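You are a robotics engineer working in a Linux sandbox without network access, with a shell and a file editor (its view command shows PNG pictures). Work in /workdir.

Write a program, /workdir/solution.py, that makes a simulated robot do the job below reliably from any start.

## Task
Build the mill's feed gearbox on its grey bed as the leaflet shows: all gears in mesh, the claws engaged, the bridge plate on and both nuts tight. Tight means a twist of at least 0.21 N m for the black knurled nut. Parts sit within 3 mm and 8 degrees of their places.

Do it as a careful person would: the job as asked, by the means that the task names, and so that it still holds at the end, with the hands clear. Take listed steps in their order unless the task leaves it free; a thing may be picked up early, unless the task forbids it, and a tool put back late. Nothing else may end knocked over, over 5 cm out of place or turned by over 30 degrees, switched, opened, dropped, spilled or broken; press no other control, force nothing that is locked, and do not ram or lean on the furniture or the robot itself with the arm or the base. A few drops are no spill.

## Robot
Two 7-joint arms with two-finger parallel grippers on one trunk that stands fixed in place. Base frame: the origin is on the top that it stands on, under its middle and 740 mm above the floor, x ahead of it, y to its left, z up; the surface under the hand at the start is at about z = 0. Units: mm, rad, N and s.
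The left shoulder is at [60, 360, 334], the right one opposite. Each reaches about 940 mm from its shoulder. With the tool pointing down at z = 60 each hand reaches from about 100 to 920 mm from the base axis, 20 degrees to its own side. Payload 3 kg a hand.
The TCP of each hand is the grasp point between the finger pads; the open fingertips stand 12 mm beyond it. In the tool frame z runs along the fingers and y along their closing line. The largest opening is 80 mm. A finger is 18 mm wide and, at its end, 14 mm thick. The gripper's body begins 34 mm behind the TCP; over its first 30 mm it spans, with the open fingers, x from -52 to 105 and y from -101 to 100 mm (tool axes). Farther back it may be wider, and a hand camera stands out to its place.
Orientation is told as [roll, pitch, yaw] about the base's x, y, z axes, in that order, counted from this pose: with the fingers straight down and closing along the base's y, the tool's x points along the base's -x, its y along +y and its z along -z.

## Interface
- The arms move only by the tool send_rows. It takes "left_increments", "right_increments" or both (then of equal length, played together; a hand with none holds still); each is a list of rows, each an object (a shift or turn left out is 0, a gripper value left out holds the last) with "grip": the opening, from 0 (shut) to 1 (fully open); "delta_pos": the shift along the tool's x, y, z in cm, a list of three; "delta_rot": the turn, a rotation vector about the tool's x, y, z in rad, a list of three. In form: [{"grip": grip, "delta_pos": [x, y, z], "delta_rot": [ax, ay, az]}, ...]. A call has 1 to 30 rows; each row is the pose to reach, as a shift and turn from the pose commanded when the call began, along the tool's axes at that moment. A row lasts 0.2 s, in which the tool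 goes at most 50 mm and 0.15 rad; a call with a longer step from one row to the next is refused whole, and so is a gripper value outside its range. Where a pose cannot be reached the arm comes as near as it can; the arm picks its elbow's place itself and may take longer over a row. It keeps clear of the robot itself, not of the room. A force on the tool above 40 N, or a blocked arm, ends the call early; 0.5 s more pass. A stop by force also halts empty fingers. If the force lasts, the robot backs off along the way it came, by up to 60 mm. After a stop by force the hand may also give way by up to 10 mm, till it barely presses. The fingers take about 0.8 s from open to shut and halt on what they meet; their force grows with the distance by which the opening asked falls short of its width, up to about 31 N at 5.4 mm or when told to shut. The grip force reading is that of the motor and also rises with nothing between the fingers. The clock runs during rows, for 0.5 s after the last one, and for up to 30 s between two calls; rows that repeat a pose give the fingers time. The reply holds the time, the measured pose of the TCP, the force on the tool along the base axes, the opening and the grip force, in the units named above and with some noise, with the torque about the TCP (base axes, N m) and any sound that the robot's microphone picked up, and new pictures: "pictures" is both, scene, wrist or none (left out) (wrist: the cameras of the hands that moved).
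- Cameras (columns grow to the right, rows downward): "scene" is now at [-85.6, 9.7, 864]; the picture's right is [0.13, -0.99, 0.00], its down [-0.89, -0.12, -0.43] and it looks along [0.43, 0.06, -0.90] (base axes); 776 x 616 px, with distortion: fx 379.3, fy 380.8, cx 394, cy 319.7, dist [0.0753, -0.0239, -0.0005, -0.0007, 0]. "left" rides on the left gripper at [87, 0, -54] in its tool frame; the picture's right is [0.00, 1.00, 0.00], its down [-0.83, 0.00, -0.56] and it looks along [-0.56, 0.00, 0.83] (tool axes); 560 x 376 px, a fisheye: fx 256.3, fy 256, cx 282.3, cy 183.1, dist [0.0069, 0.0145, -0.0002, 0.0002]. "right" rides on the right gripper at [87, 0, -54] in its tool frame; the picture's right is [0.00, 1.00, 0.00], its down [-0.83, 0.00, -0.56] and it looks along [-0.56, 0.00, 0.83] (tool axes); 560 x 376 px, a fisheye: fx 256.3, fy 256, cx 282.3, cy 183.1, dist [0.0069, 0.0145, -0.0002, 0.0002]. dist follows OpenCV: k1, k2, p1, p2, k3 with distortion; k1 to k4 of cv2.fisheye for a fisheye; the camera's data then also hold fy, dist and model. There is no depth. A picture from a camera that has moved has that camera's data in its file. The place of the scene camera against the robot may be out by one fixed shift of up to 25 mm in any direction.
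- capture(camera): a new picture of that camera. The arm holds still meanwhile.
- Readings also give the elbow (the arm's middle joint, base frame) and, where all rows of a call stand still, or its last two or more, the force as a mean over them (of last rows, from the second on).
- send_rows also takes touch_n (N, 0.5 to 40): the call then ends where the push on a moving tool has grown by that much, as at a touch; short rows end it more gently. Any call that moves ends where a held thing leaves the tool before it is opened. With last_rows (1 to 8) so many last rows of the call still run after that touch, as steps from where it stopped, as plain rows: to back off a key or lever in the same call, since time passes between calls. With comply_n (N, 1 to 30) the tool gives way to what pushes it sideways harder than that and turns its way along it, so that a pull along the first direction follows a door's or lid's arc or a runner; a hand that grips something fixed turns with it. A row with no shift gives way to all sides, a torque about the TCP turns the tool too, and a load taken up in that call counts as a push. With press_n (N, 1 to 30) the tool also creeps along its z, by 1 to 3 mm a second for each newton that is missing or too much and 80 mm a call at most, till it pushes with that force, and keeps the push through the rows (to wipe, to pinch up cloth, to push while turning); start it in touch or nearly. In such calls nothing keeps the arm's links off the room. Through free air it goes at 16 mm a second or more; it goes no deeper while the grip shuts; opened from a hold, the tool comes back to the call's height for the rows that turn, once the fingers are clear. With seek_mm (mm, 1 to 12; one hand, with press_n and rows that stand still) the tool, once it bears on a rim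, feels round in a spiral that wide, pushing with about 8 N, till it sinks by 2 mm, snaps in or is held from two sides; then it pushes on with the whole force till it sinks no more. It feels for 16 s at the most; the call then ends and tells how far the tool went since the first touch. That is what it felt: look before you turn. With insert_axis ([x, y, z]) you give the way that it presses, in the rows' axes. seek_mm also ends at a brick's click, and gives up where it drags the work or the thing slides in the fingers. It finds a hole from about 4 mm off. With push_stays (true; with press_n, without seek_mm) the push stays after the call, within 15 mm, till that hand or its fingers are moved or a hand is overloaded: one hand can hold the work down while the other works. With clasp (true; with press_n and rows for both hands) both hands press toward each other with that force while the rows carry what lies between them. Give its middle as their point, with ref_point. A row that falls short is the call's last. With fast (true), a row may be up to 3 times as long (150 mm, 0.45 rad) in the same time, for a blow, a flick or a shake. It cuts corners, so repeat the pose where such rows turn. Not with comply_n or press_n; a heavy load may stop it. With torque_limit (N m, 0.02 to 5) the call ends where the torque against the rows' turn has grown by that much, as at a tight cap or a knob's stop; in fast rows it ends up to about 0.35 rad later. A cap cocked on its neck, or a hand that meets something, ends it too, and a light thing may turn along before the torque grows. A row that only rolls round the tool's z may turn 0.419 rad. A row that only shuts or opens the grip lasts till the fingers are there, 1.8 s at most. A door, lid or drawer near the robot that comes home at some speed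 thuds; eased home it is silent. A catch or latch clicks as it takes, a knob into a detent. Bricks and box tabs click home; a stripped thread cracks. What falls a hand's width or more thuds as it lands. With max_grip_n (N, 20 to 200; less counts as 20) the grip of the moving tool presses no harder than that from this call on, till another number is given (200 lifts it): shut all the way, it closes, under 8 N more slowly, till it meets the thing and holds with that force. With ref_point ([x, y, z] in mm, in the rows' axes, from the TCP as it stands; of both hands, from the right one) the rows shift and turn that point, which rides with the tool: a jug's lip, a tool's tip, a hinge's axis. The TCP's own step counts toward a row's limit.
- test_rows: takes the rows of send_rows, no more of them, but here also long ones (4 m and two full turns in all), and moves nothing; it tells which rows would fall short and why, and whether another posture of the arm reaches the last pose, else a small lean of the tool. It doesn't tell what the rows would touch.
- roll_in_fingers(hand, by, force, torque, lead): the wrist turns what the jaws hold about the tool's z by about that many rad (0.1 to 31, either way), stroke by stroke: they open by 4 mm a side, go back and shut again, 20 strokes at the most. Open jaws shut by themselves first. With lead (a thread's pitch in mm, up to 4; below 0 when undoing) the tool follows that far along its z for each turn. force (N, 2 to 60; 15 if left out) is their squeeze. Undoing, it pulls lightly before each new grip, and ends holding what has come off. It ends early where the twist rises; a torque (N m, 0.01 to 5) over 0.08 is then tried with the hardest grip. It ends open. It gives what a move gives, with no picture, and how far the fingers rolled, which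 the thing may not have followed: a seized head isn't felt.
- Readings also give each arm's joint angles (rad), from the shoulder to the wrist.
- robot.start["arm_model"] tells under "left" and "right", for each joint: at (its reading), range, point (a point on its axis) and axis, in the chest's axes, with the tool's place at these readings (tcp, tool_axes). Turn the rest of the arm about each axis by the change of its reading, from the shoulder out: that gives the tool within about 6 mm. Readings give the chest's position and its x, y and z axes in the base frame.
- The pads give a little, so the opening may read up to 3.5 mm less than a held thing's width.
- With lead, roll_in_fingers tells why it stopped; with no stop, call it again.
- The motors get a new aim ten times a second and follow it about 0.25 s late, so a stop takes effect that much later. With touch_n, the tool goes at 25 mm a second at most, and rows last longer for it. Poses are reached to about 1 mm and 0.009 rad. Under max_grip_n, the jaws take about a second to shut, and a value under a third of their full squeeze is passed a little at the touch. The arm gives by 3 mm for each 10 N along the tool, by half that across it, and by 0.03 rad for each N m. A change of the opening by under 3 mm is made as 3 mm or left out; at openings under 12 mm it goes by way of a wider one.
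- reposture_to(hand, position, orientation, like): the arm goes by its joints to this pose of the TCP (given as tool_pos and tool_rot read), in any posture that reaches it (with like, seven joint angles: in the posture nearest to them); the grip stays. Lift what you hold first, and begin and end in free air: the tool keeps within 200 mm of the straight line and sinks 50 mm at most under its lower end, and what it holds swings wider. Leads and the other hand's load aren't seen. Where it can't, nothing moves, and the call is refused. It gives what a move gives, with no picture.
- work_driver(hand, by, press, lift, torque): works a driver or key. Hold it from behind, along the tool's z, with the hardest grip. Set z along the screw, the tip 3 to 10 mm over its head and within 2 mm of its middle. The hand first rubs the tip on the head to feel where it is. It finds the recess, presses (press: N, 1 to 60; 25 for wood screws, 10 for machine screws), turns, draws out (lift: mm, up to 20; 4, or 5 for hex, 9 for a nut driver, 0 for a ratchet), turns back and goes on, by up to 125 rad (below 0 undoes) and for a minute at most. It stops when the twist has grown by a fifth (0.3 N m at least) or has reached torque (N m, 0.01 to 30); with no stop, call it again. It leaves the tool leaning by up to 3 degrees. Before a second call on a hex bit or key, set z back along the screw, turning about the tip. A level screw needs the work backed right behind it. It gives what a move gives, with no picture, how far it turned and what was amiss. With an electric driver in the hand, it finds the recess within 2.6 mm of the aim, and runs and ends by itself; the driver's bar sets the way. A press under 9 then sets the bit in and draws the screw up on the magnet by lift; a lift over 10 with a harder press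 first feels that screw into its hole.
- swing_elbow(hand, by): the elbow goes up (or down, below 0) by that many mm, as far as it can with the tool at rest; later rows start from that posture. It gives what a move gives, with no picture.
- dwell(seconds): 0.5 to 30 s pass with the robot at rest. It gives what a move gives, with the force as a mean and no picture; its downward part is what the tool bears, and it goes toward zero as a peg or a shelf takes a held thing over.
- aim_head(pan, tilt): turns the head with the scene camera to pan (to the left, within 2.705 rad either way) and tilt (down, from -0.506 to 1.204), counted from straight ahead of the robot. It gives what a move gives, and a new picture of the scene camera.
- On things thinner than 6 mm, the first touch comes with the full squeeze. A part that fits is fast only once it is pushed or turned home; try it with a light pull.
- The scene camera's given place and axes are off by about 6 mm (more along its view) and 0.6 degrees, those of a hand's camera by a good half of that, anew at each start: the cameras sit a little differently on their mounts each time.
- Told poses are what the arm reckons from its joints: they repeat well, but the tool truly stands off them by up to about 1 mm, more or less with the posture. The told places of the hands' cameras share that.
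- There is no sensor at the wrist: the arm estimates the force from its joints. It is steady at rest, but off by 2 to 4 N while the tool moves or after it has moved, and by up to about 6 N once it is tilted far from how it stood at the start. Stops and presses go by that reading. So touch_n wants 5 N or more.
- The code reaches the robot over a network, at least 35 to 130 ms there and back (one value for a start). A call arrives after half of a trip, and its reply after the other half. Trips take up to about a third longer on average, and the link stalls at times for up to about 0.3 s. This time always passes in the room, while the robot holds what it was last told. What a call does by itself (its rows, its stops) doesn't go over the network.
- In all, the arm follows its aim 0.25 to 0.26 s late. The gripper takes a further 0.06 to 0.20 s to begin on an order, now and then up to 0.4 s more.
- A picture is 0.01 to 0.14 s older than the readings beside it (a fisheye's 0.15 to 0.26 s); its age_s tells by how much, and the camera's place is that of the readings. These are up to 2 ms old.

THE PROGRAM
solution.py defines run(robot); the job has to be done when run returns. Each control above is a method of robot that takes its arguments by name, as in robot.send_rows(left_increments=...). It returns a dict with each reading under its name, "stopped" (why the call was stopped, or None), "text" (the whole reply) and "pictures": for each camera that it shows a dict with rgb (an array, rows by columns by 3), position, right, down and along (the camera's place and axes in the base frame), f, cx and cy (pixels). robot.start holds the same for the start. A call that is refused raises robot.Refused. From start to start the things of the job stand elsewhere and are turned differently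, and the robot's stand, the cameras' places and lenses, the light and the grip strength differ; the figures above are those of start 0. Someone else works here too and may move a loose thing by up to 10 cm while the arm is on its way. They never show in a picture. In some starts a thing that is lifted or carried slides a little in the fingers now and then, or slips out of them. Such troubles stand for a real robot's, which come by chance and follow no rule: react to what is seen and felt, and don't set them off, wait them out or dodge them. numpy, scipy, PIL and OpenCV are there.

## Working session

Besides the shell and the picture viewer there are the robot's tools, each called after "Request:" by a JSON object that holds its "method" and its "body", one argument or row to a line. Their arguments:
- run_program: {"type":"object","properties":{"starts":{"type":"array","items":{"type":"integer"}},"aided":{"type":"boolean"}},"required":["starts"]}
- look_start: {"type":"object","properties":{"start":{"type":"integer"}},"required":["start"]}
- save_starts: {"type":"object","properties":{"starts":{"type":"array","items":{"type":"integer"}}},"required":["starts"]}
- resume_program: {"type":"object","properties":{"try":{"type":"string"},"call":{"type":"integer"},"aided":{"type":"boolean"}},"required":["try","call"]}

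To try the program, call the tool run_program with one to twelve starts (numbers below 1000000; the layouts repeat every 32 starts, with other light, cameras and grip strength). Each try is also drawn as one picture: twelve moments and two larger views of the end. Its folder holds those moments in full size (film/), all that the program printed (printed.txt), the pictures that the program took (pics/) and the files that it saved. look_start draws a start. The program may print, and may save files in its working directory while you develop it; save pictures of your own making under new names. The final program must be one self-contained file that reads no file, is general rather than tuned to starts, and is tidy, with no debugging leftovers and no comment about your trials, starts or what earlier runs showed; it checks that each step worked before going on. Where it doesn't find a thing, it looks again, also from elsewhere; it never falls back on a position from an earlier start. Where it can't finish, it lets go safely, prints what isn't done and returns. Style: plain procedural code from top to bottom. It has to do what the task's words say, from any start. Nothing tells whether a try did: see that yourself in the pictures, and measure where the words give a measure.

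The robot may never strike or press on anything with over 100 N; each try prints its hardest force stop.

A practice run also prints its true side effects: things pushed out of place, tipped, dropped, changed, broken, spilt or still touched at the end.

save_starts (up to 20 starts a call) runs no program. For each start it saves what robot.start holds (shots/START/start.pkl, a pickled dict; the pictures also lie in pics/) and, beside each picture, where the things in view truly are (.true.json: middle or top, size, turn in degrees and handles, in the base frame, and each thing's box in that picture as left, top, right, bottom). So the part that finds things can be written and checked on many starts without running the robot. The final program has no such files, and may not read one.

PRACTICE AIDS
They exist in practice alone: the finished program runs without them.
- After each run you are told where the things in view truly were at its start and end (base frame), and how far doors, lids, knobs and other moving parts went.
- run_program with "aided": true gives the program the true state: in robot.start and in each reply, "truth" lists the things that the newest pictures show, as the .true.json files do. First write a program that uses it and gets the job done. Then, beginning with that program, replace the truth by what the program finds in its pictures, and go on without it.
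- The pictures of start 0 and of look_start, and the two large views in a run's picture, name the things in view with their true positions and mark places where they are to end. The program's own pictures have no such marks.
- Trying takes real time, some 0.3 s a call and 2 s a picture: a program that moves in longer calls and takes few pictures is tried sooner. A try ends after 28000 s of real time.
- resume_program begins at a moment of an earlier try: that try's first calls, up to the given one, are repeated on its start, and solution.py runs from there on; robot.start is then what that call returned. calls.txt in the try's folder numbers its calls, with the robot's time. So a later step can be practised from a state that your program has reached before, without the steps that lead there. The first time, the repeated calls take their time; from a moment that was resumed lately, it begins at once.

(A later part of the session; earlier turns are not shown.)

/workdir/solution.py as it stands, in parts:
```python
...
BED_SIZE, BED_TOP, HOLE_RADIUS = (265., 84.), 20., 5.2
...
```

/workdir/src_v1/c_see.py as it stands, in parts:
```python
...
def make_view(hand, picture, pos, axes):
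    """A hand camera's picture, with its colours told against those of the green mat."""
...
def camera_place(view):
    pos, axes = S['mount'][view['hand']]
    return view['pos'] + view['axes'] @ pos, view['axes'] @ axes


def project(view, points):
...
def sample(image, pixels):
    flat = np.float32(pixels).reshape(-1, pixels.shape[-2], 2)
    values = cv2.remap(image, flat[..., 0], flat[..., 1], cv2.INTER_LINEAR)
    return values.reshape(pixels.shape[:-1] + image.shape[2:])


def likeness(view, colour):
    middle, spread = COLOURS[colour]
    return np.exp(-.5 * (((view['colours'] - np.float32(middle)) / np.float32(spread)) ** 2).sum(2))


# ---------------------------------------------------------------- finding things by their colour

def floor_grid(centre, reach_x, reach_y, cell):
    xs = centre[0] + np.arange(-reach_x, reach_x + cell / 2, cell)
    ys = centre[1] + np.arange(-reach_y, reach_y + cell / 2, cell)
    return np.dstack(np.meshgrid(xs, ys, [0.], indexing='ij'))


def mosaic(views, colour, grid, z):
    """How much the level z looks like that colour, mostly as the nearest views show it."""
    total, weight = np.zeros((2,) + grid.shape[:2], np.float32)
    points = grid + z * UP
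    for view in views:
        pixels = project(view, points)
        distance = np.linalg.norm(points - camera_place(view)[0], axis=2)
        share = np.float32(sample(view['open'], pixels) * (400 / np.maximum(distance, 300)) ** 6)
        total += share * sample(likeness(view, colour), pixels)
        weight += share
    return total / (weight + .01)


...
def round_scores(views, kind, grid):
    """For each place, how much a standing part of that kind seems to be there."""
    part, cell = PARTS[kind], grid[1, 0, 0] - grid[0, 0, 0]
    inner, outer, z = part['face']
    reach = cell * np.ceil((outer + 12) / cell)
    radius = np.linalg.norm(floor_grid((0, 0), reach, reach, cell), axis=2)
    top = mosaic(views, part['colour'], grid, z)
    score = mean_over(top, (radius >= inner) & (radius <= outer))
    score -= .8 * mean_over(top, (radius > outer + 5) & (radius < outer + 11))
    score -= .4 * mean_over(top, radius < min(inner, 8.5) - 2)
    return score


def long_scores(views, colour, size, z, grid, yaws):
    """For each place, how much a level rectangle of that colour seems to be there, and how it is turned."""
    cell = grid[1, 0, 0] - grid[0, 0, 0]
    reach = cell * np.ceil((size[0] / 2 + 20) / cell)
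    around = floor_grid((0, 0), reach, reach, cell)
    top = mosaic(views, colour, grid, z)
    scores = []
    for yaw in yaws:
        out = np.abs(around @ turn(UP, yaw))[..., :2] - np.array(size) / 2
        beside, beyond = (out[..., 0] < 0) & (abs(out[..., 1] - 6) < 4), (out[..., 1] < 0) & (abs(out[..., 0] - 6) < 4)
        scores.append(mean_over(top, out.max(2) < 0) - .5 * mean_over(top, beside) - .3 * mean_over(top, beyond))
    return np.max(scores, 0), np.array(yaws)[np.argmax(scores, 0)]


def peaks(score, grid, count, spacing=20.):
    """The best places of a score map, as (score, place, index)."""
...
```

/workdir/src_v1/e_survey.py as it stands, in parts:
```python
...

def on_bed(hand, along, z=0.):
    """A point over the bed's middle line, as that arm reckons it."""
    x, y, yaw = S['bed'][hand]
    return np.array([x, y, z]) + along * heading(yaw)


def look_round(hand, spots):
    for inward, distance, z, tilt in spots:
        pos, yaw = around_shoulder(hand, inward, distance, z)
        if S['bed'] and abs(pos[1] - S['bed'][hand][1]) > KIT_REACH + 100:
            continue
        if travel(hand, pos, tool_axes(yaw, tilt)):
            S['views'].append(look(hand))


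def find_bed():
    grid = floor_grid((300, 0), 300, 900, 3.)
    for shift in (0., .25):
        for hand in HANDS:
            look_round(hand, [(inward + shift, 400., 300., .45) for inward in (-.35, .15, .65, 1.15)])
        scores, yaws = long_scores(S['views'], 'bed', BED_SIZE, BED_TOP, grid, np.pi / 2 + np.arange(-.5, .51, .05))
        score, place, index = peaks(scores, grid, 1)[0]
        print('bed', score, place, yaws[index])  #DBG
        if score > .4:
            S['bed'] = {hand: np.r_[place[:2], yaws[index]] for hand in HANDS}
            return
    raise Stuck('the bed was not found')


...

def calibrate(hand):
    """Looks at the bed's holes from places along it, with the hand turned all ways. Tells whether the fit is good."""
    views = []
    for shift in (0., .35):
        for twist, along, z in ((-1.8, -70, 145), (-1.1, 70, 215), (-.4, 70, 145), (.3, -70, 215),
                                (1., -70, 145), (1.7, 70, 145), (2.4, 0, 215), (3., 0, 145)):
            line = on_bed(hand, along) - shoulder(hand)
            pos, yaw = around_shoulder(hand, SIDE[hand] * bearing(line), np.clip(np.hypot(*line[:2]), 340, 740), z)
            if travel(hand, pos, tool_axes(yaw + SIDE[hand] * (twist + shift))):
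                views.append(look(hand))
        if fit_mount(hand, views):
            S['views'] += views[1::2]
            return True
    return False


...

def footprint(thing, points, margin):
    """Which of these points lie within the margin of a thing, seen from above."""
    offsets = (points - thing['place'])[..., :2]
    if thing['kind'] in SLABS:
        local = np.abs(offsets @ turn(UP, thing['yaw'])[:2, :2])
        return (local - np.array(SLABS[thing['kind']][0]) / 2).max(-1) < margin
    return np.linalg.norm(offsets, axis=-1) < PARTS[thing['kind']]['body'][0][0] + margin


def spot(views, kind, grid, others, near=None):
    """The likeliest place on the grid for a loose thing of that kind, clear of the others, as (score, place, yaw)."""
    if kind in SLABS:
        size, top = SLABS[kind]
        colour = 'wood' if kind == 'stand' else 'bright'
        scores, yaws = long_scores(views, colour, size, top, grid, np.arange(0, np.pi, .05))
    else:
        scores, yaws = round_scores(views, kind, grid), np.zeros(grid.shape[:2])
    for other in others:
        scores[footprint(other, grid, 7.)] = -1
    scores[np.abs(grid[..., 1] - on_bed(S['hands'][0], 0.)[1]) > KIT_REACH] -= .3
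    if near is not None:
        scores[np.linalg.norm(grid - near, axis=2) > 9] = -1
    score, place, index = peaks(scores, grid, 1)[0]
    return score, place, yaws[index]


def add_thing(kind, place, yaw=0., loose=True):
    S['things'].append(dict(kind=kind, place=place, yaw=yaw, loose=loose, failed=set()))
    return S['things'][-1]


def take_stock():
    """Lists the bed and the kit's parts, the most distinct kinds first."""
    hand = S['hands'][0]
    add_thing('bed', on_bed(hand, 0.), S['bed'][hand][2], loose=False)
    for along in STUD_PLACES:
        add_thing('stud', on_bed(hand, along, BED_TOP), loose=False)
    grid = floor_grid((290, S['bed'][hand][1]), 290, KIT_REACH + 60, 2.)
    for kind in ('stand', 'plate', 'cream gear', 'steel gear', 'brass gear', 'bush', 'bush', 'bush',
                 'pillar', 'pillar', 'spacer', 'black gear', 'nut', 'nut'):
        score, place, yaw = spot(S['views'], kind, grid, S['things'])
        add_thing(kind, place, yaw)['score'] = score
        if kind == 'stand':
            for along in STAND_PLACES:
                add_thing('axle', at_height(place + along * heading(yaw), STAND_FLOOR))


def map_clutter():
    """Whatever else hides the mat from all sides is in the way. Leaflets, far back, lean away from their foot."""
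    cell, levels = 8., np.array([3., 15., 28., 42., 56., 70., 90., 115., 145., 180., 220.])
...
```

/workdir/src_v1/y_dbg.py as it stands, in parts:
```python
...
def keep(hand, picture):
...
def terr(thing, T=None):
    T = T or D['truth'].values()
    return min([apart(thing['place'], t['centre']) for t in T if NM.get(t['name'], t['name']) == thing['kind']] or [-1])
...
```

```bash
cd /workdir; cat > src/a_head.py <<'E'
"""Builds the mill's feed gearbox on its bed. Lengths are in mm, angles in rad, forces in N."""
import cv2
import numpy as np
from scipy.optimize import least_squares
from scipy.spatial import KDTree
from scipy.spatial.transform import Rotation
import pickle, time  #DBG

UP = np.array([0., 0., 1.])
LEVEL = np.eye(3)[:2]
RING = np.array([(np.cos(angle), np.sin(angle), 0.) for angle in np.arange(36) * np.pi / 18])
ALL_YAWS = np.arange(24) * np.pi / 12

# The robot.
HANDS = ('right', 'left')
OTHER = {'right': 'left', 'left': 'right'}
SIDE = {'right': 1, 'left': -1}
DOWNWARD = np.diag([-1., 1., -1.])      # the tool's axes at roll = pitch = yaw = 0
UPPER_ARM, ELBOW_CRANK, FOREARM, WRIST_CRANK, HAND_LENGTH = 316., 82.5, 384., 88., 206.7
MOUNT = np.array([87., 0., -54.]), np.array([[0., -.827, -.5622], [1., 0., 0.], [0., -.5622, .827]])
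TRAVEL_HEIGHT, APPROACH_HEIGHT = 195., 165.     # of the TCP, for moves by the joints and for straight ones
TILTS = (0., .2, .35, .55, .7, .85, .95)        # of the hand, where it cannot come straight down
LYING_TILT = -.42                               # in which it takes a part that it is to stand up
FINGER_ROOM = 14.                               # how much wider than a part the fingers come down

# The bed. Places on it are counted along its length from the middle axle, positive toward the nearer stud.
BED_MIDDLE, BED_TOP, HOLE_RADIUS = -7.5, 20., 5.2
AXLE_PLACES, AXLE_TOP = (52.5, 0., -52.5), 81.
STUD_PLACES, STUD_TOP, THREAD_PITCH = (100., -115.), 86., 1.25
STAND_PLACES, STAND_FLOOR = (-40., 0., 40.), 6.
KIT_REACH = 440.        # the kit lies within this distance to either side of its bed

# Colours as middle and spread of (log brightness, log red/green, log blue/green) against the mat.
COLOURS = {
    'mat': ((0., 0., 0.), (2., .07, .06)),
    'grey': ((.25, .17, .11), (.3, .06, .06)),
    'bright': ((.85, .19, .15), (.33, .06, .06)),
    'black': ((-.2, .17, .18), (.35, .07, .07)),
    'cream': ((.75, .25, 0.), (.35, .06, .07)),
    'brass': ((.3, .38, -.85), (.6, .14, .3)),
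    'copper': ((-.1, .56, -.3), (.6, .17, .2)),
    'wood': ((.1, .46, -.28), (.35, .08, .1)),
    'blue': ((0., .03, .33), (.6, .1, .11)),
}

# The things as they stand upright, with heights from their foot.
#   size: length, width and height of a flat thing      body: (radius, bottom, top) of a round thing's cylinders
#   rims: (radius, height) of its sharp edges           teeth: their number and outer radius
#   face: (inner radius, outer radius, height) of the coloured face by which it is known
#   grips: (width between the fingers, height of the TCP, steepest tilt of the hand)
#   lying: height of the foot and slope of the axis when it lies on its side
THINGS = {
    'bed': dict(size=(265., 84., BED_TOP), colour='grey'),
    'lugs': dict(size=(310., 26., 10.)),
    'stand': dict(size=(128., 48., 20.), colour='wood'),
    'plate': dict(size=(244., 30., 10.), colour='bright', grips=[(30., 13.5, .35)]),
    'stud': dict(body=[(4., 0., 66.)], rims=[(3., 66.)]),
    'axle': dict(body=[(5., 0., 76.)], rims=[(2.9, 0.), (2.9, 76.)], colour='bright',
                 grips=[(10., 63., 1.)], lying=(5., 0.), reversible=True),
    'bush': dict(body=[(12.4, 0., 4.), (7.9, 4., 47.)], colour='copper', face=(4.5, 8., 47.),
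                 rims=[(5., 0.), (12.4, 0.), (12.4, 4.), (7.9, 46.8), (5., 46.8)],
                 grips=[(16., 42., 1.)], lying=(12.7, -.104)),
    'black gear': dict(body=[(14.5, 0., 12.), (12.2, 12., 42.)], teeth=(14, 20.), colour='black', face=(8.5, 12.2, 42.),
                       rims=[(8.2, 0.), (14.5, 0.), (14.5, 11.2), (12.2, 41.3), (8.2, 41.3)],
                       grips=[(24., 39., 1.)], lying=(22., -.24)),
    'steel gear': dict(body=[(31.7, 0., 12.), (13.6, 12., 18.)], teeth=(28, 37.5), colour='bright', face=(14., 32., 12.),
                       rims=[(8.1, 0.), (31.7, 0.), (31.7, 11.), (13.6, 17.2), (8.1, 17.2)],
                       grips=[(27., 24.7, .35), (74., 13.5, .85)], lying=(37., 0.)),
    'spacer': dict(body=[(12.3, 0., 23.)], colour='bright', face=(8.5, 12.3, 22.5),
                   rims=[(8.1, 0.), (12.3, 0.), (12.3, 22.1), (8.1, 22.1)],
                   grips=[(24., 26., 1.)], lying=(12., 0.), reversible=True),
    'brass gear': dict(body=[(12., 0., 5.), (17., 5., 17.), (12., 17., 24.)], teeth=(16, 22.5), colour='brass',
                       face=(9., 18., 20.), rims=[(8.1, 0.), (17., 5.5), (17., 16.3), (12., 23.3), (8.1, 23.3)],
                       grips=[(44., 19., 1.), (24., 30., .35)], lying=(22., 0.)),
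    'cream gear': dict(body=[(29.3, 0., 12.), (13.6, 12., 19.)], teeth=(26, 35.), colour='cream', face=(9., 30., 12.),
                       rims=[(8.1, 0.), (29.3, 0.), (29.3, 11.), (13.6, 18.), (8.1, 18.)],
                       grips=[(69., 13.5, .85), (27., 25., .35)], lying=(34.5, 0.)),
    'pillar': dict(body=[(10.2, 0., 48.)], colour='blue', face=(4., 10.3, 47.5),
                   rims=[(4., 0.), (10.2, 0.), (10.2, 47.2), (4., 47.2)],
                   grips=[(20., 42., 1.)], lying=(10., 0.), reversible=True),
    'nut': dict(body=[(9., 0., 5.), (14.8, 5., 17.)], colour='black', face=(5., 14.4, 17.),
                rims=[(4.4, 0.), (9., 0.), (14.8, 5.5), (14.8, 16.2), (4.4, 16.2)],
                grips=[(29., 17., 1.)], lying=(14.6, 0.)),
}

# The leaflet's steps as (part, place on the bed, height of the part's foot when it is home).
STEPS = ([('axle', along, 5.) for along in AXLE_PLACES] + [('bush', along, 20.) for along in AXLE_PLACES] +
         [('black gear', 52.5, 24.), ('steel gear', 0., 24.), ('spacer', -52.5, 24.), ('brass gear', 0., 42.),
          ('cream gear', -52.5, 47.)] + [('pillar', along, 20.) for along in STUD_PLACES] +
         [('plate', BED_MIDDLE, 68.)] + [('nut', along, 78.) for along in STUD_PLACES])

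S = {}      # all that the program has learnt so far


class Stuck(Exception):
    """A step cannot be finished."""


class Dropped(Exception):
    """The part has left the fingers."""


# ---------------------------------------------------------------- geometry

def turn(axis, angle):
    x, y, z = axis
    k = np.array([[0., -z, y], [z, 0., -x], [-y, x, 0.]])
    return np.eye(3) + np.sin(angle) * k + (1 - np.cos(angle)) * k @ k


def turn_vector(matrix):
    return cv2.Rodrigues(matrix)[0].ravel()


def dot(a, b):
    return np.sum(a * b, -1, keepdims=True)


def wrap(angle, period=2 * np.pi):
    return (angle + period / 2) % period - period / 2


def heading(angle):
    return np.stack([np.cos(angle), np.sin(angle), np.zeros_like(angle)], -1)


def bearing(vector):
    return float(np.arctan2(vector[1], vector[0]))


def at_height(point, z):
    return np.array([point[0], point[1], z], float)


def apart(a, b):
    return float(np.hypot(a[0] - b[0], a[1] - b[1]))


def floor_grid(centre, reach_x, reach_y, cell):
    xs = centre[0] + np.arange(-reach_x, reach_x + cell / 2, cell)
    ys = centre[1] + np.arange(-reach_y, reach_y + cell / 2, cell)
    return np.dstack(np.meshgrid(xs, ys, [0.], indexing='ij'))


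def tool_axes(yaw, tilt=0.):
    """Fingers down; a tilt about the closing line lifts the camera's side of the hand."""
    return turn(UP, yaw) @ turn((0., 1., 0.), tilt) @ DOWNWARD


# ---------------------------------------------------------------- things
# A thing has a kind, the place of its foot, a yaw, and a lean by which its top is tipped toward that yaw.

def add_thing(kind, place, yaw=0., loose=True):
    S['things'].append(dict(kind=kind, place=place, yaw=yaw, lean=0., loose=loose, failed=set()))
    return S['things'][-1]


def is_flat(kind):
    return 'size' in THINGS[kind]


def height_of(kind):
    return THINGS[kind]['size'][2] if is_flat(kind) else THINGS[kind]['body'][-1][2]


def axes_of(thing):
    return turn(UP, thing['yaw']) @ turn((0., 1., 0.), thing['lean'])


def middle_of(thing):
    return thing['place'] + axes_of(thing)[:, 2] * height_of(thing['kind']) / 2


def shell(kind):
    """The cylinders of a round thing, teeth included."""
    body = THINGS[kind]['body']
    widest = max(body)[0]
    return [(THINGS[kind].get('teeth', (0, widest))[1] if radius == widest else radius, bottom, top) for radius, bottom, top in body]


def column(radius, bottom, top):
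    rings = [(r, top) for r in np.arange(radius, 0, -8.)] + [(radius, z) for z in np.arange(bottom, top - 3, 10.)]
    return np.vstack([r * RING[::1 if r > 14 else 3] + z * UP for r, z in rings])


def cloud(thing):
    """Points on the outside of a thing."""
    if is_flat(thing['kind']):
        length, width, top = THINGS[thing['kind']]['size']
        points = floor_grid((0, 0), length / 2, width / 2, 4.).reshape(-1, 3) + top * UP
    else:
        points = np.vstack([column(*piece) for piece in shell(thing['kind'])])
    return thing['place'] + points @ axes_of(thing).T


def footprint(thing, points, margin):
    """Which of these points lie within the margin of a thing, seen from above."""
    kind = thing['kind']
    local = np.abs((points - middle_of(thing)) @ turn(UP, thing['yaw']))[..., :2]
    if is_flat(kind):
        return (local - np.array(THINGS[kind]['size'][:2]) / 2).max(-1) < margin
    if is_lying(thing):
        return (local - (height_of(kind) / 2, max(shell(kind))[0])).max(-1) < margin
    return np.linalg.norm(local, axis=-1) < max(shell(kind))[0] + margin


def is_lying(thing):
    return 0 < thing['lean'] < np.pi


def others_than(thing):
    return [other for other in S['things'] if other is not thing]


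def on_bed(hand, along, z=0.):
    """A point over the bed's middle line, as that arm reckons it."""
    x, y, yaw = S['bed'][hand]
    return np.array([x, y, z]) + along * heading(yaw)


E
cat > src/b_arm.py <<'E'
# ---------------------------------------------------------------- the arms

def call(name, **arguments):
    reply = getattr(S['robot'], name)(**arguments)
    if 'left_tool_pos' in reply:
        S['reading'] = reply
    if reply.get('stopped') and 'touch_n' not in arguments and 'torque_limit' not in arguments: log('   STOP', name, reply['stopped'][:150], [pose(h)[0] for h in HANDS])  #DBG
    if 'sound' in reply.get('text', ''): log('   SOUND', reply['text'][reply['text'].find('sound'):][:80])  #DBG
    return reply


def pose(hand):
    reading = S['reading']
    axes = Rotation.from_euler('xyz', reading[hand + '_tool_rot']).as_matrix() @ DOWNWARD
    return np.array(reading[hand + '_tool_pos']), axes


def opening(hand):
    return S['reading'][hand + '_gripper_width']


def shoulder(hand):
    return np.array(S['model'][hand]['point'][0]) + S['chest']


def around_shoulder(hand, inward, distance, z, tilt=0.):
    """The pose at that angle (toward the other arm) and distance from a shoulder, with the camera on the near side."""
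    angle = SIDE[hand] * inward
    return at_height(shoulder(hand) + distance * heading(angle), z), tool_axes(angle, tilt)


def posture(hand, pos, axes):
    """The easiest joint angles for a pose and how strained they are, or None where there are none.
    They are sought over the last joint's range and both ways of the wrist. The left arm mirrors the right."""
    mirror = np.array([1., SIDE[hand], 1.])
    tool_x, tool_y, tool_z = (axes * np.outer(mirror, mirror)).T
    q7 = np.tile(np.arange(-3.4, 1.85, .1), 2)[:, None]
    crank = np.sin(q7) * tool_y - np.cos(q7) * tool_x
    wrist = (pos - shoulder(hand)) * mirror - HAND_LENGTH * tool_z - WRIST_CRANK * crank

    bends = np.linspace(3.1, .5, 60)
    along = FOREARM + UPPER_ARM * np.cos(bends) + ELBOW_CRANK * np.sin(bends)
    across = ELBOW_CRANK * (np.cos(bends) - 1) - UPPER_ARM * np.sin(bends)
    span = np.sqrt(dot(wrist, wrist))
    q4, along, across = (np.interp(span, np.hypot(along, across), table) for table in (bends, along, across))

    ratio = along / np.hypot(dot(wrist, crank), dot(wrist, tool_z))
    way = np.repeat([-1, 1], len(q7) // 2)[:, None]
    q6 = wrap(np.arctan2(dot(wrist, crank), dot(wrist, tool_z)) + way * np.arccos(np.minimum(ratio, 1)))
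    forearm = np.cos(q6) * tool_z + np.sin(q6) * crank
    fore_x = (wrist - along * forearm) / across
    upper, upper_x = np.cos(q4) * forearm - np.sin(q4) * fore_x, np.sin(q4) * forearm + np.cos(q4) * fore_x
    wrist_x = np.sin(q6) * tool_z - np.cos(q6) * crank
    q5 = np.arctan2(dot(wrist_x, np.cross(forearm, fore_x)), dot(wrist_x, fore_x))
    lean = np.where(dot(upper * (1, 1, 0), wrist) < 0, -1, 1)
    q1 = np.arctan2(lean * upper[:, 1:2], lean * upper[:, :1])
    q2 = lean * np.arccos(np.clip(upper[:, 2:], -1, 1))
    hinge = heading(q1[:, 0] + np.pi / 2)
    q3 = np.arctan2(dot(upper_x, hinge), dot(upper_x, np.cross(hinge, upper)))

    joints = np.hstack([q1, q2, q3, q4, q5, q6, q7])
    low, high = np.transpose(S['model'][hand]['range'])
    elbow_height = UPPER_ARM * upper[:, 2] + ELBOW_CRANK * upper_x[:, 2]
    valid = ((joints > low + .035) & (joints < high - .035)).all(1) & (ratio[:, 0] < 1) & (q4[:, 0] > .62)
    valid &= (elbow_height > 0) & (np.abs(q5[:, 0]) < 1.7) & (wrist[:, 2] + shoulder(hand)[2] > 150)
    if not valid.any():
        return None
    strain = (320 - elbow_height) / 80 + (1.5 * np.abs(q5) + .15 * (q7 + .7) ** 2 + 6 * np.maximum(np.abs(q4 - 1.9) - .9, 0))[:, 0]
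    best = np.where(valid, strain, np.inf).argmin()
    return joints[best], strain[best]


def check_hold(hand):
    held = S['held']
    if held and held['hand'] == hand:
        if 'left the tool' in (S['reading']['stopped'] or '') or opening(hand) < held['width'] - 5:
            raise Dropped


def jump(hand, pos, axes):
    """Goes to a pose by the joints. Tells whether it got there."""
    found = posture(hand, pos, axes)
    if found is None:
        return False
    try:
        reply = call('reposture_to', hand=hand, position=pos.tolist(), like=found[0].tolist(),
                     orientation=Rotation.from_matrix(axes @ DOWNWARD).as_euler('xyz').tolist())
    except S['robot'].Refused as refusal:
        log('   refused', hand, pose(hand)[0], pos, np.array(S['reading'][hand + '_joint angles']), found[0], refusal)  #DBG
        return False
    arrived = not reply['stopped'] and np.linalg.norm(pose(hand)[0] - pos) < 5
    S['aim'][hand] = (pos, axes) if arrived else pose(hand)
    check_hold(hand)
    return arrived


def row_to(hand, pos, axes, share=1.):
    start, start_axes = S['aim'][hand]
    return dict(delta_pos=(share * start_axes.T @ (pos - start) / 10).tolist(),
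                delta_rot=(share * turn_vector(start_axes.T @ axes)).tolist())


def can_reach(hand, *poses):
    """Whether the hand can go straight from one of these poses to the next."""
    text = call('test_rows', **{hand + '_increments': [row_to(hand, *goal) for goal in poses]})['text']
    if 'fall short' in text: log('   test_rows', hand, poses[-1][0], text[text.find('row '):][:110])  #DBG
    return 'fall short' not in text


def move(hand, pos=None, axes=None, width=None, step=40., rest=0, **options):
    """Goes straight to a pose in steps, sets the opening, and then holds still for some rows. Tells whether it got there."""
    start, start_axes = S['aim'][hand]
    pos = start if pos is None else pos
    axes = start_axes if axes is None else axes
    steps = max(np.linalg.norm(pos - start) / step, np.linalg.norm(turn_vector(start_axes.T @ axes)) / .12)
    count = int(np.clip(np.ceil(steps), 1, 30 - rest))
    rows = [row_to(hand, pos, axes, min(number / count, 1)) for number in range(1, count + rest + 1)]
    if width is not None:
        rows = [dict(row, grip=float(np.clip(width / 80, 0, 1))) for row in rows]
    reply = call('send_rows', **{hand + '_increments': rows}, **options)
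    arrived = not reply['stopped'] and np.linalg.norm(pose(hand)[0] - pos) < 4
    S['aim'][hand] = (pos, axes) if arrived and 'press_n' not in options else pose(hand)
    check_hold(hand)
    return arrived


def set_opening(hand, width):
    move(hand, width=width, rest=3)


def rise(hand, z=APPROACH_HEIGHT):
    pos = S['aim'][hand][0]
    if pos[2] < z - 1:
        move(hand, at_height(pos, z))


def look(hand):
    move(hand, rest=1, pictures='wrist')
    keep(hand, S['reading']['pictures'][hand])  #DBG
    return make_view(hand, S['reading']['pictures'][hand], *pose(hand))


E
python3 - <<'E'
s=open('src_v1/c_see.py').read()
a=s.index('def floor_grid'); b=s.index('def mosaic')
s=s[:a]+s[b:]
s=s.replace("PARTS[kind]","THINGS[kind]")
s=s.replace('''def long_scores(views, colour, size, z, grid, yaws):
    """For each place, how much a level rectangle of that colour seems to be there, and how it is turned."""
    cell = grid[1, 0, 0] - grid[0, 0, 0]''','''def long_scores(views, kind, grid, yaws):
    """For each place, how much a flat thing of that kind seems to be there, and how it is turned."""
    size, cell = np.array(THINGS[kind]['size']), grid[1, 0, 0] - grid[0, 0, 0]''').replace("top = mosaic(views, colour, grid, z)\n    scores = []","top = mosaic(views, THINGS[kind]['colour'], grid, size[2])\n    scores = []").replace("np.array(size) / 2","size[:2] / 2")
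s=s.replace('''def likeness(view, colour):
    middle, spread = COLOURS[colour]
    return np.exp(-.5 * (((view['colours'] - np.float32(middle)) / np.float32(spread)) ** 2).sum(2))
''','''def likeness(view, colour):
    middle, spread = COLOURS[colour]
    return np.exp(-.5 * (((view['colours'] - np.float32(middle)) / np.float32(spread)) ** 2).sum(2))


def shows(view, point, radius):
    return sample(view['open'], project(view, point + radius * RING)).mean() > .9
''')
open('src/c_see.py','w').write(s)
E
cat > src/d_fit.py <<'E'
# ---------------------------------------------------------------- measuring things by their edges

def best_place(score, centre, directions, reach, steps=(1., .3, .1)):
    """Searches along these directions, from coarse to fine, for the place with the highest score."""
    for step in steps:
        count = np.ceil(reach / step)
        offsets = np.stack(np.meshgrid(*[np.arange(-count, count + 1) * step] * len(directions)), -1)
        places = centre + offsets.reshape(-1, len(directions)) @ np.array(directions)
        scores = score(places)
        centre, reach = places[scores.argmax()], step
    return centre, float(scores.max())


def change_between(view, before, after):
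    """The change of colour from one set of pixels to another, zero where they are hidden."""
    change = sample(view['colours'], after) - sample(view['colours'], before)
    return change * (sample(view['open'], before) * sample(view['open'], after) > .99)[..., None]


def find_hole(view, near, radius, reach):
    """The middle of a dark round hole in a level face, and its contrast."""
    pixel_size = np.linalg.norm(near - camera_place(view)[0]) / view['focal'][0]
    for margin in (.4 * radius, pixel_size):
        def darkness(places):
            inside, outside = (project(view, places[:, None] + r * RING) for r in (radius - margin, radius + margin))
            return change_between(view, inside, outside)[..., 0].mean(1)
        near, contrast = best_place(darkness, near, LEVEL, reach)
        reach = 1.
    return near, contrast


def outline(thing, eye):
    """Points on those edges of a round thing that show from the eye, counted from its foot, and the edges' directions."""
    shape, axes = THINGS[thing['kind']], axes_of(thing)
    eye = (eye - thing['place']) @ axes
    points = [radius * RING + z * UP for radius, z in shape['rims']]
    directions = [np.cross(UP, RING)] * len(points)
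    for radius, bottom, top in shape['body']:
        heights = np.arange(bottom + 3, top - 2, 3.)[:, None] * UP
        for side in (-1, 1):
            points.append(heights + radius * heading(bearing(eye) + side * np.arccos(radius / max(np.hypot(*eye[:2]), radius))))
            directions.append(np.tile(UP, (len(heights), 1)))
    points, directions = np.vstack(points), np.vstack(directions)
    rays = points[:, None] + np.arange(2., 60., 1.5)[:, None] * eye / np.linalg.norm(eye)
    off_axis, along = np.hypot(rays[..., 0], rays[..., 1]), rays[..., 2]
    hidden = np.any([(off_axis < radius - .5) & (along > bottom + .5) & (along < top - 1) for radius, bottom, top in shape['body']], (0, 2))
    return points[~hidden] @ axes.T, directions[~hidden] @ axes.T


def fit_edges(view, thing, directions, reach):
    """The place, within reach along these directions, at which a round thing's edges show best, and how well."""
    points, along = outline(thing, camera_place(view)[0])
    along = project(view, thing['place'] + points + along) - project(view, thing['place'] + points)
    across = along[:, ::-1] * (1, -1) / (np.linalg.norm(along, axis=1, keepdims=True) + 1e-9)

    def sharpness(places):
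        pixels = project(view, places[:, None] + points)
        change = change_between(view, pixels - across, pixels + across) * np.float32([1., 1.5, 1.5])
        return np.tanh(np.linalg.norm(change, axis=-1) / .3).mean(1)
    return best_place(sharpness, thing['place'], directions, reach)


def fit_plate(view, plate):
    """Measures the plate's place, and which way round it lies, by its holes. Tells whether enough of them showed."""
    holes = [(along - BED_MIDDLE, HOLE_RADIUS) for along in AXLE_PLACES] + [(along - BED_MIDDLE, 4.3) for along in STUD_PLACES]
    top = plate['place'] + height_of('plate') * UP
    for yaw in (plate['yaw'], plate['yaw'] + np.pi):
        found = [(along, *find_hole(view, top + along * heading(yaw), radius, 6.)) for along, radius in holes]
        found = [(along, *place) for along, place, contrast in found if contrast > .3]
        if len(found) >= 3:
            alongs, places = np.array(found)[:, :1], np.array(found)[:, 1:]
            line = heading(bearing(((alongs - alongs.mean()) * places).sum(0)))
            middles = places - alongs * line
            log('   plate holes', alongs.ravel(), np.ptp(middles, axis=0))  #DBG
            if np.ptp(middles, axis=0).max() < 2.5:
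                plate.update(place=at_height(np.median(middles, 0), plate['place'][2]), yaw=bearing(line))
                return True
    return False


E
python3 - <<'E'
s=open('src_v1/e_survey.py').read()
a=s.index('def on_bed'); b=s.index('def look_round')
s=s[:a]+s[b:]
s=s.replace('''        pos, yaw = around_shoulder(hand, inward, distance, z)
''','''        pos, axes = around_shoulder(hand, inward, distance, z, tilt)
''').replace("travel(hand, pos, tool_axes(yaw, tilt))","travel(hand, pos, axes)")
s=s.replace("long_scores(S['views'], 'bed', BED_SIZE, BED_TOP, grid,","long_scores(S['views'], 'bed', grid,")
s=s.replace('''            pos, yaw = around_shoulder(hand, SIDE[hand] * bearing(line), np.clip(np.hypot(*line[:2]), 340, 740), z)
            if travel(hand, pos, tool_axes(yaw + SIDE[hand] * (twist + shift))):''','''            pos, axes = around_shoulder(hand, SIDE[hand] * bearing(line), np.clip(np.hypot(*line[:2]), 340, 740), z)
            if travel(hand, pos, turn(UP, SIDE[hand] * (twist + shift)) @ axes):''')
s=s.replace("print(","log(")
s=s.replace('''            S['views'] += views[1::2]
''','''            orient_bed(hand, views)
            S['views'] += views[1::2]
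''')
s=s.replace('''def calibrate(hand):''','''def orient_bed(hand, views):
    """The holes look the same from both ends; the studs tell which end is which."""
    def evidence(sign):
        studs = [dict(kind='stud', place=on_bed(hand, sign * along, BED_TOP), yaw=0., lean=0.) for along in STUD_PLACES]
        return sum(fit_edges(view, stud, LEVEL, 1.)[1] for view in views for stud in studs)
    log('   studs', evidence(1), evidence(-1))  #DBG
    if evidence(-1) > evidence(1):
        S['bed'][hand][2] += np.pi


def calibrate(hand):''')
a=s.index('def footprint'); 
s=s[:a]+'''def spot(views, kind, grid, others, near=None):
    """The likeliest place on the grid for an upright loose thing of that kind, clear of the others, as (score, place, yaw)."""
    if is_flat(kind):
        scores, yaws = long_scores(views, kind, grid, np.arange(0, np.pi, .05))
    else:
        scores, yaws = round_scores(views, kind, grid), np.zeros(grid.shape[:2])
    for other in others:
        scores[footprint(other, grid, 7.)] = -1
    scores[np.abs(grid[..., 1] - on_bed(S['hands'][0], 0.)[1]) > KIT_REACH] -= .3
    if near is not None:
        scores[np.linalg.norm(grid - near, axis=2) > 9] = -1
    score, place, index = peaks(scores, grid, 1)[0]
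    return score, place, yaws[index]


def take_stock():
    """Lists the bed and the kit's parts, the most distinct kinds first."""
    hand = S['hands'][0]
    for kind in ('bed', 'lugs'):
        add_thing(kind, on_bed(hand, BED_MIDDLE), S['bed'][hand][2], loose=False)
    for along in STUD_PLACES:
        add_thing('stud', on_bed(hand, along, BED_TOP), loose=False)
    grid = floor_grid((290, S['bed'][hand][1]), 290, KIT_REACH + 60, 2.)
    for kind in ('stand', 'plate', 'cream gear', 'steel gear', 'brass gear', 'bush', 'bush', 'bush',
                 'pillar', 'pillar', 'spacer', 'black gear', 'nut', 'nut'):
        score, place, yaw = spot(S['views'], kind, grid, S['things'])
        add_thing(kind, place, yaw)
        log('stock', kind, place[:2], '%.2f' % score, 'err %.1f' % terr(S['things'][-1]))  #DBG
        if kind == 'stand':
            for along in STAND_PLACES:
                add_thing('axle', at_height(place + along * heading(yaw), STAND_FLOOR))


def map_clutter():
    """Whatever else hides the mat from all sides is in the way. Leaflets, far back, lean away from their foot."""
    cell, levels = 8., np.array([3., 15., 28., 42., 56., 70., 90., 115., 145., 180., 220.])
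    grid = floor_grid((480, S['bed'][S['hands'][0]][1]), 256, KIT_REACH + 200, cell)
    points = grid + levels[:, None, None, None] * UP
    solid = np.ones(points.shape[:-1], bool)
    for view in S['views']:
        mat = cv2.erode(np.float32(likeness(view, 'mat') > .2) * view['open'], np.ones((3, 3)))
        solid &= sample(mat, project(view, points)) < .5
    solid[5:] = np.logical_and.accumulate(solid[5:])
    for thing in S['things']:
        solid[:, footprint(thing, grid, 22.)] = False
    for hand in HANDS:
        solid[3:, np.linalg.norm(grid - at_height(shoulder(hand), 0), axis=2) < 260] = False
    height = (solid * (1.15 * levels + 6)[:, None, None]).max(0)
    for row in np.flatnonzero(grid[:, 0, 0] > 480):
        height[row] = np.minimum(height[row], height[row - 1] + 1.45 * cell + 4 * (height[row - 1] == 0))
    S['clutter'] = np.vstack([grid[height > z] + np.minimum(height[height > z], z + 20)[:, None] * UP for z in np.arange(0., 270., 20.)])
    S['height'] = (grid, height)  #DBG


'''
open('src/e_survey.py','w').write(s)
E
cat > src/f_plan.py <<'E'
# ---------------------------------------------------------------- keeping clear

def robot_body(hand):
    """Points on the mast, the arms' bases and the other arm's shoulder."""
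    mast = at_height(S['chest'], 0.)
    pieces = [(mast, 55., 0., 15.), (mast, 37., 15., 140.), (mast - (35., 0., 0.), 37., 140., 450.),
              (shoulder(hand), 94., 0., 200.), (shoulder(OTHER[hand]), 101., 0., 240.), (shoulder(OTHER[hand]), 125., 240., 420.)]
    return np.vstack([at_height(centre, 0.) + column(*piece) for centre, *piece in pieces])


def obstacles(hand, skip):
    return np.vstack([S['clutter'], robot_body(hand)] + [cloud(thing) for thing in others_than(skip)])


def gaps(points, pos, axes, width):
    """How far each piece of the hand is from the nearest of these points."""
    inner = min(width, 80.) / 2
    pieces = np.array([
        [(-9, inner, -10), (9, inner + 15, 12)],        # finger tips
        [(-11, inner, -34), (11, inner + 28, -10)],     # finger roots
        [(-31, 0, -100), (31, 45, -34)],                # palm
        [(-31, 45, -100), (31, 102, -34)],              # ends of the body
        [(-53, 0, -100), (-31, 40, -44)],               # plug
        [(31, 0, -100), (106, 18, -42)],                # camera
        [(-60, 0, -260), (60, 60, -100)],               # wrist
    ], np.float32)
    local = np.float32((points - pos) @ axes)
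    local = local[(np.abs(local + (0, 0, 120)) < (125, 125, 150)).all(1), None]
    local[..., 1] = np.abs(local[..., 1])
    return np.maximum(pieces[:, 0] - local, local - pieces[:, 1]).max(2).min(0, initial=99.)


def ways_to(hand, points, place, foot, width, tilt, yaws):
    """The poses, as (cost, position, axes), in which the hand can come down among these points till a foot
    (given in the tool's axes) is at that place; the roomiest and easiest first."""
    points = points[np.linalg.norm(points[:, :2] - place[:2], axis=1) < 330]
    ways = []
    for yaw in yaws:
        axes = tool_axes(yaw, tilt)
        pos = place - axes @ foot
        found = posture(hand, pos, axes)
        over = at_height(pos, APPROACH_HEIGHT)
        if found and posture(hand, over, axes):
            room = np.minimum(gaps(points, pos, axes, width), gaps(points, over, axes, 80.))
            if room.min() > 0:
                ways.append((10 * np.exp(-room / 4).sum() + found[1] + 4 * abs(tilt), pos, axes))
    return sorted(ways, key=lambda way: way[0])


# ---------------------------------------------------------------- getting about

def in_the_open(hand, pos, axes):
    """The pose above and ahead of this one that is far enough from the robot's body for a move by the joints."""
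    x = pos[0]
    for centre, radius in ((shoulder(OTHER[hand]), 295.), (S['chest'], 240.), (shoulder(hand), 310.)):
        if abs(pos[1] - centre[1]) < radius:
            x = max(x, centre[0] + np.sqrt(radius ** 2 - (pos[1] - centre[1]) ** 2))
    spot = np.array([x, pos[1], max(pos[2], TRAVEL_HEIGHT)])
    return spot, turn(UP, bearing(spot - shoulder(hand)) - bearing(pos - shoulder(hand))) @ axes


def path_is_clear(hand, pos):
    """Whether the hand and its load pass all tall things when it swings round its shoulder to pos."""
    reach = 170. if S['held'] and S['held']['thing']['kind'] == 'plate' else 120.
    ends = [(bearing(point - shoulder(hand)), apart(point, shoulder(hand)), point[2]) for point in (S['aim'][hand][0], pos)]
    for angle, distance, z in np.linspace(*ends, 12)[2:-2]:
        tall = S['clutter'][S['clutter'][:, 2] > z - 20]
        if (np.linalg.norm(tall[:, :2] - (shoulder(hand) + distance * heading(angle))[:2], axis=1) < reach).any():
            return False
    return True


def withdraw(hand):
    rise(hand)
    pos, axes = S['aim'][hand]
    spot, spot_axes = in_the_open(hand, pos, axes)
    if np.linalg.norm(spot - pos) > 1:
        move(hand, spot, spot_axes)


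def swing(hand, pos, axes):
    """Takes a hand from wherever it is to a pose in the open, by way of high points near the shoulder where it needs room."""
    withdraw(hand)
    if path_is_clear(hand, pos) and jump(hand, pos, axes):
        return True
    for point, point_axes in (S['aim'][hand], (pos, axes)):
        spot, _ = around_shoulder(hand, SIDE[hand] * bearing(point - shoulder(hand)), 430., 260.)
        jump(hand, in_the_open(hand, spot, point_axes)[0], point_axes)
    return jump(hand, pos, axes)


def travel(hand, pos, axes, *beyond):
    """Brings a hand to a pose over the bench from which it can go straight on to the poses beyond,
    with the other arm out of the way. Tells whether it got there."""
    spot, spot_axes = in_the_open(hand, pos, axes)
    if posture(hand, spot, spot_axes) is None:
        return False
    if S['working'] != hand:
        roomy = hand == 'right' or (S['bed'] and S['bed'][hand][1] < 150)
        swing(OTHER[hand], *around_shoulder(OTHER[hand], -1.4 if roomy else -.4, 500., 380.))
        S['working'] = hand
    if not swing(hand, spot, spot_axes):
        return False
    if np.allclose(spot, pos) and not beyond:
        return True
    return can_reach(hand, (pos, axes), *beyond) and move(hand, pos, axes)


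def come_over(hand, ways):
    """Brings the hand over its goal in the first of these ways that the robot can go down in. Tells whether it did."""
    return any(travel(hand, at_height(pos, APPROACH_HEIGHT), axes, (pos, axes)) for _, pos, axes in ways[:4])


E
```

```text
Traceback (most recent call last):
  File "<stdin>", line 27, in <module>
ValueError: substring not found
```

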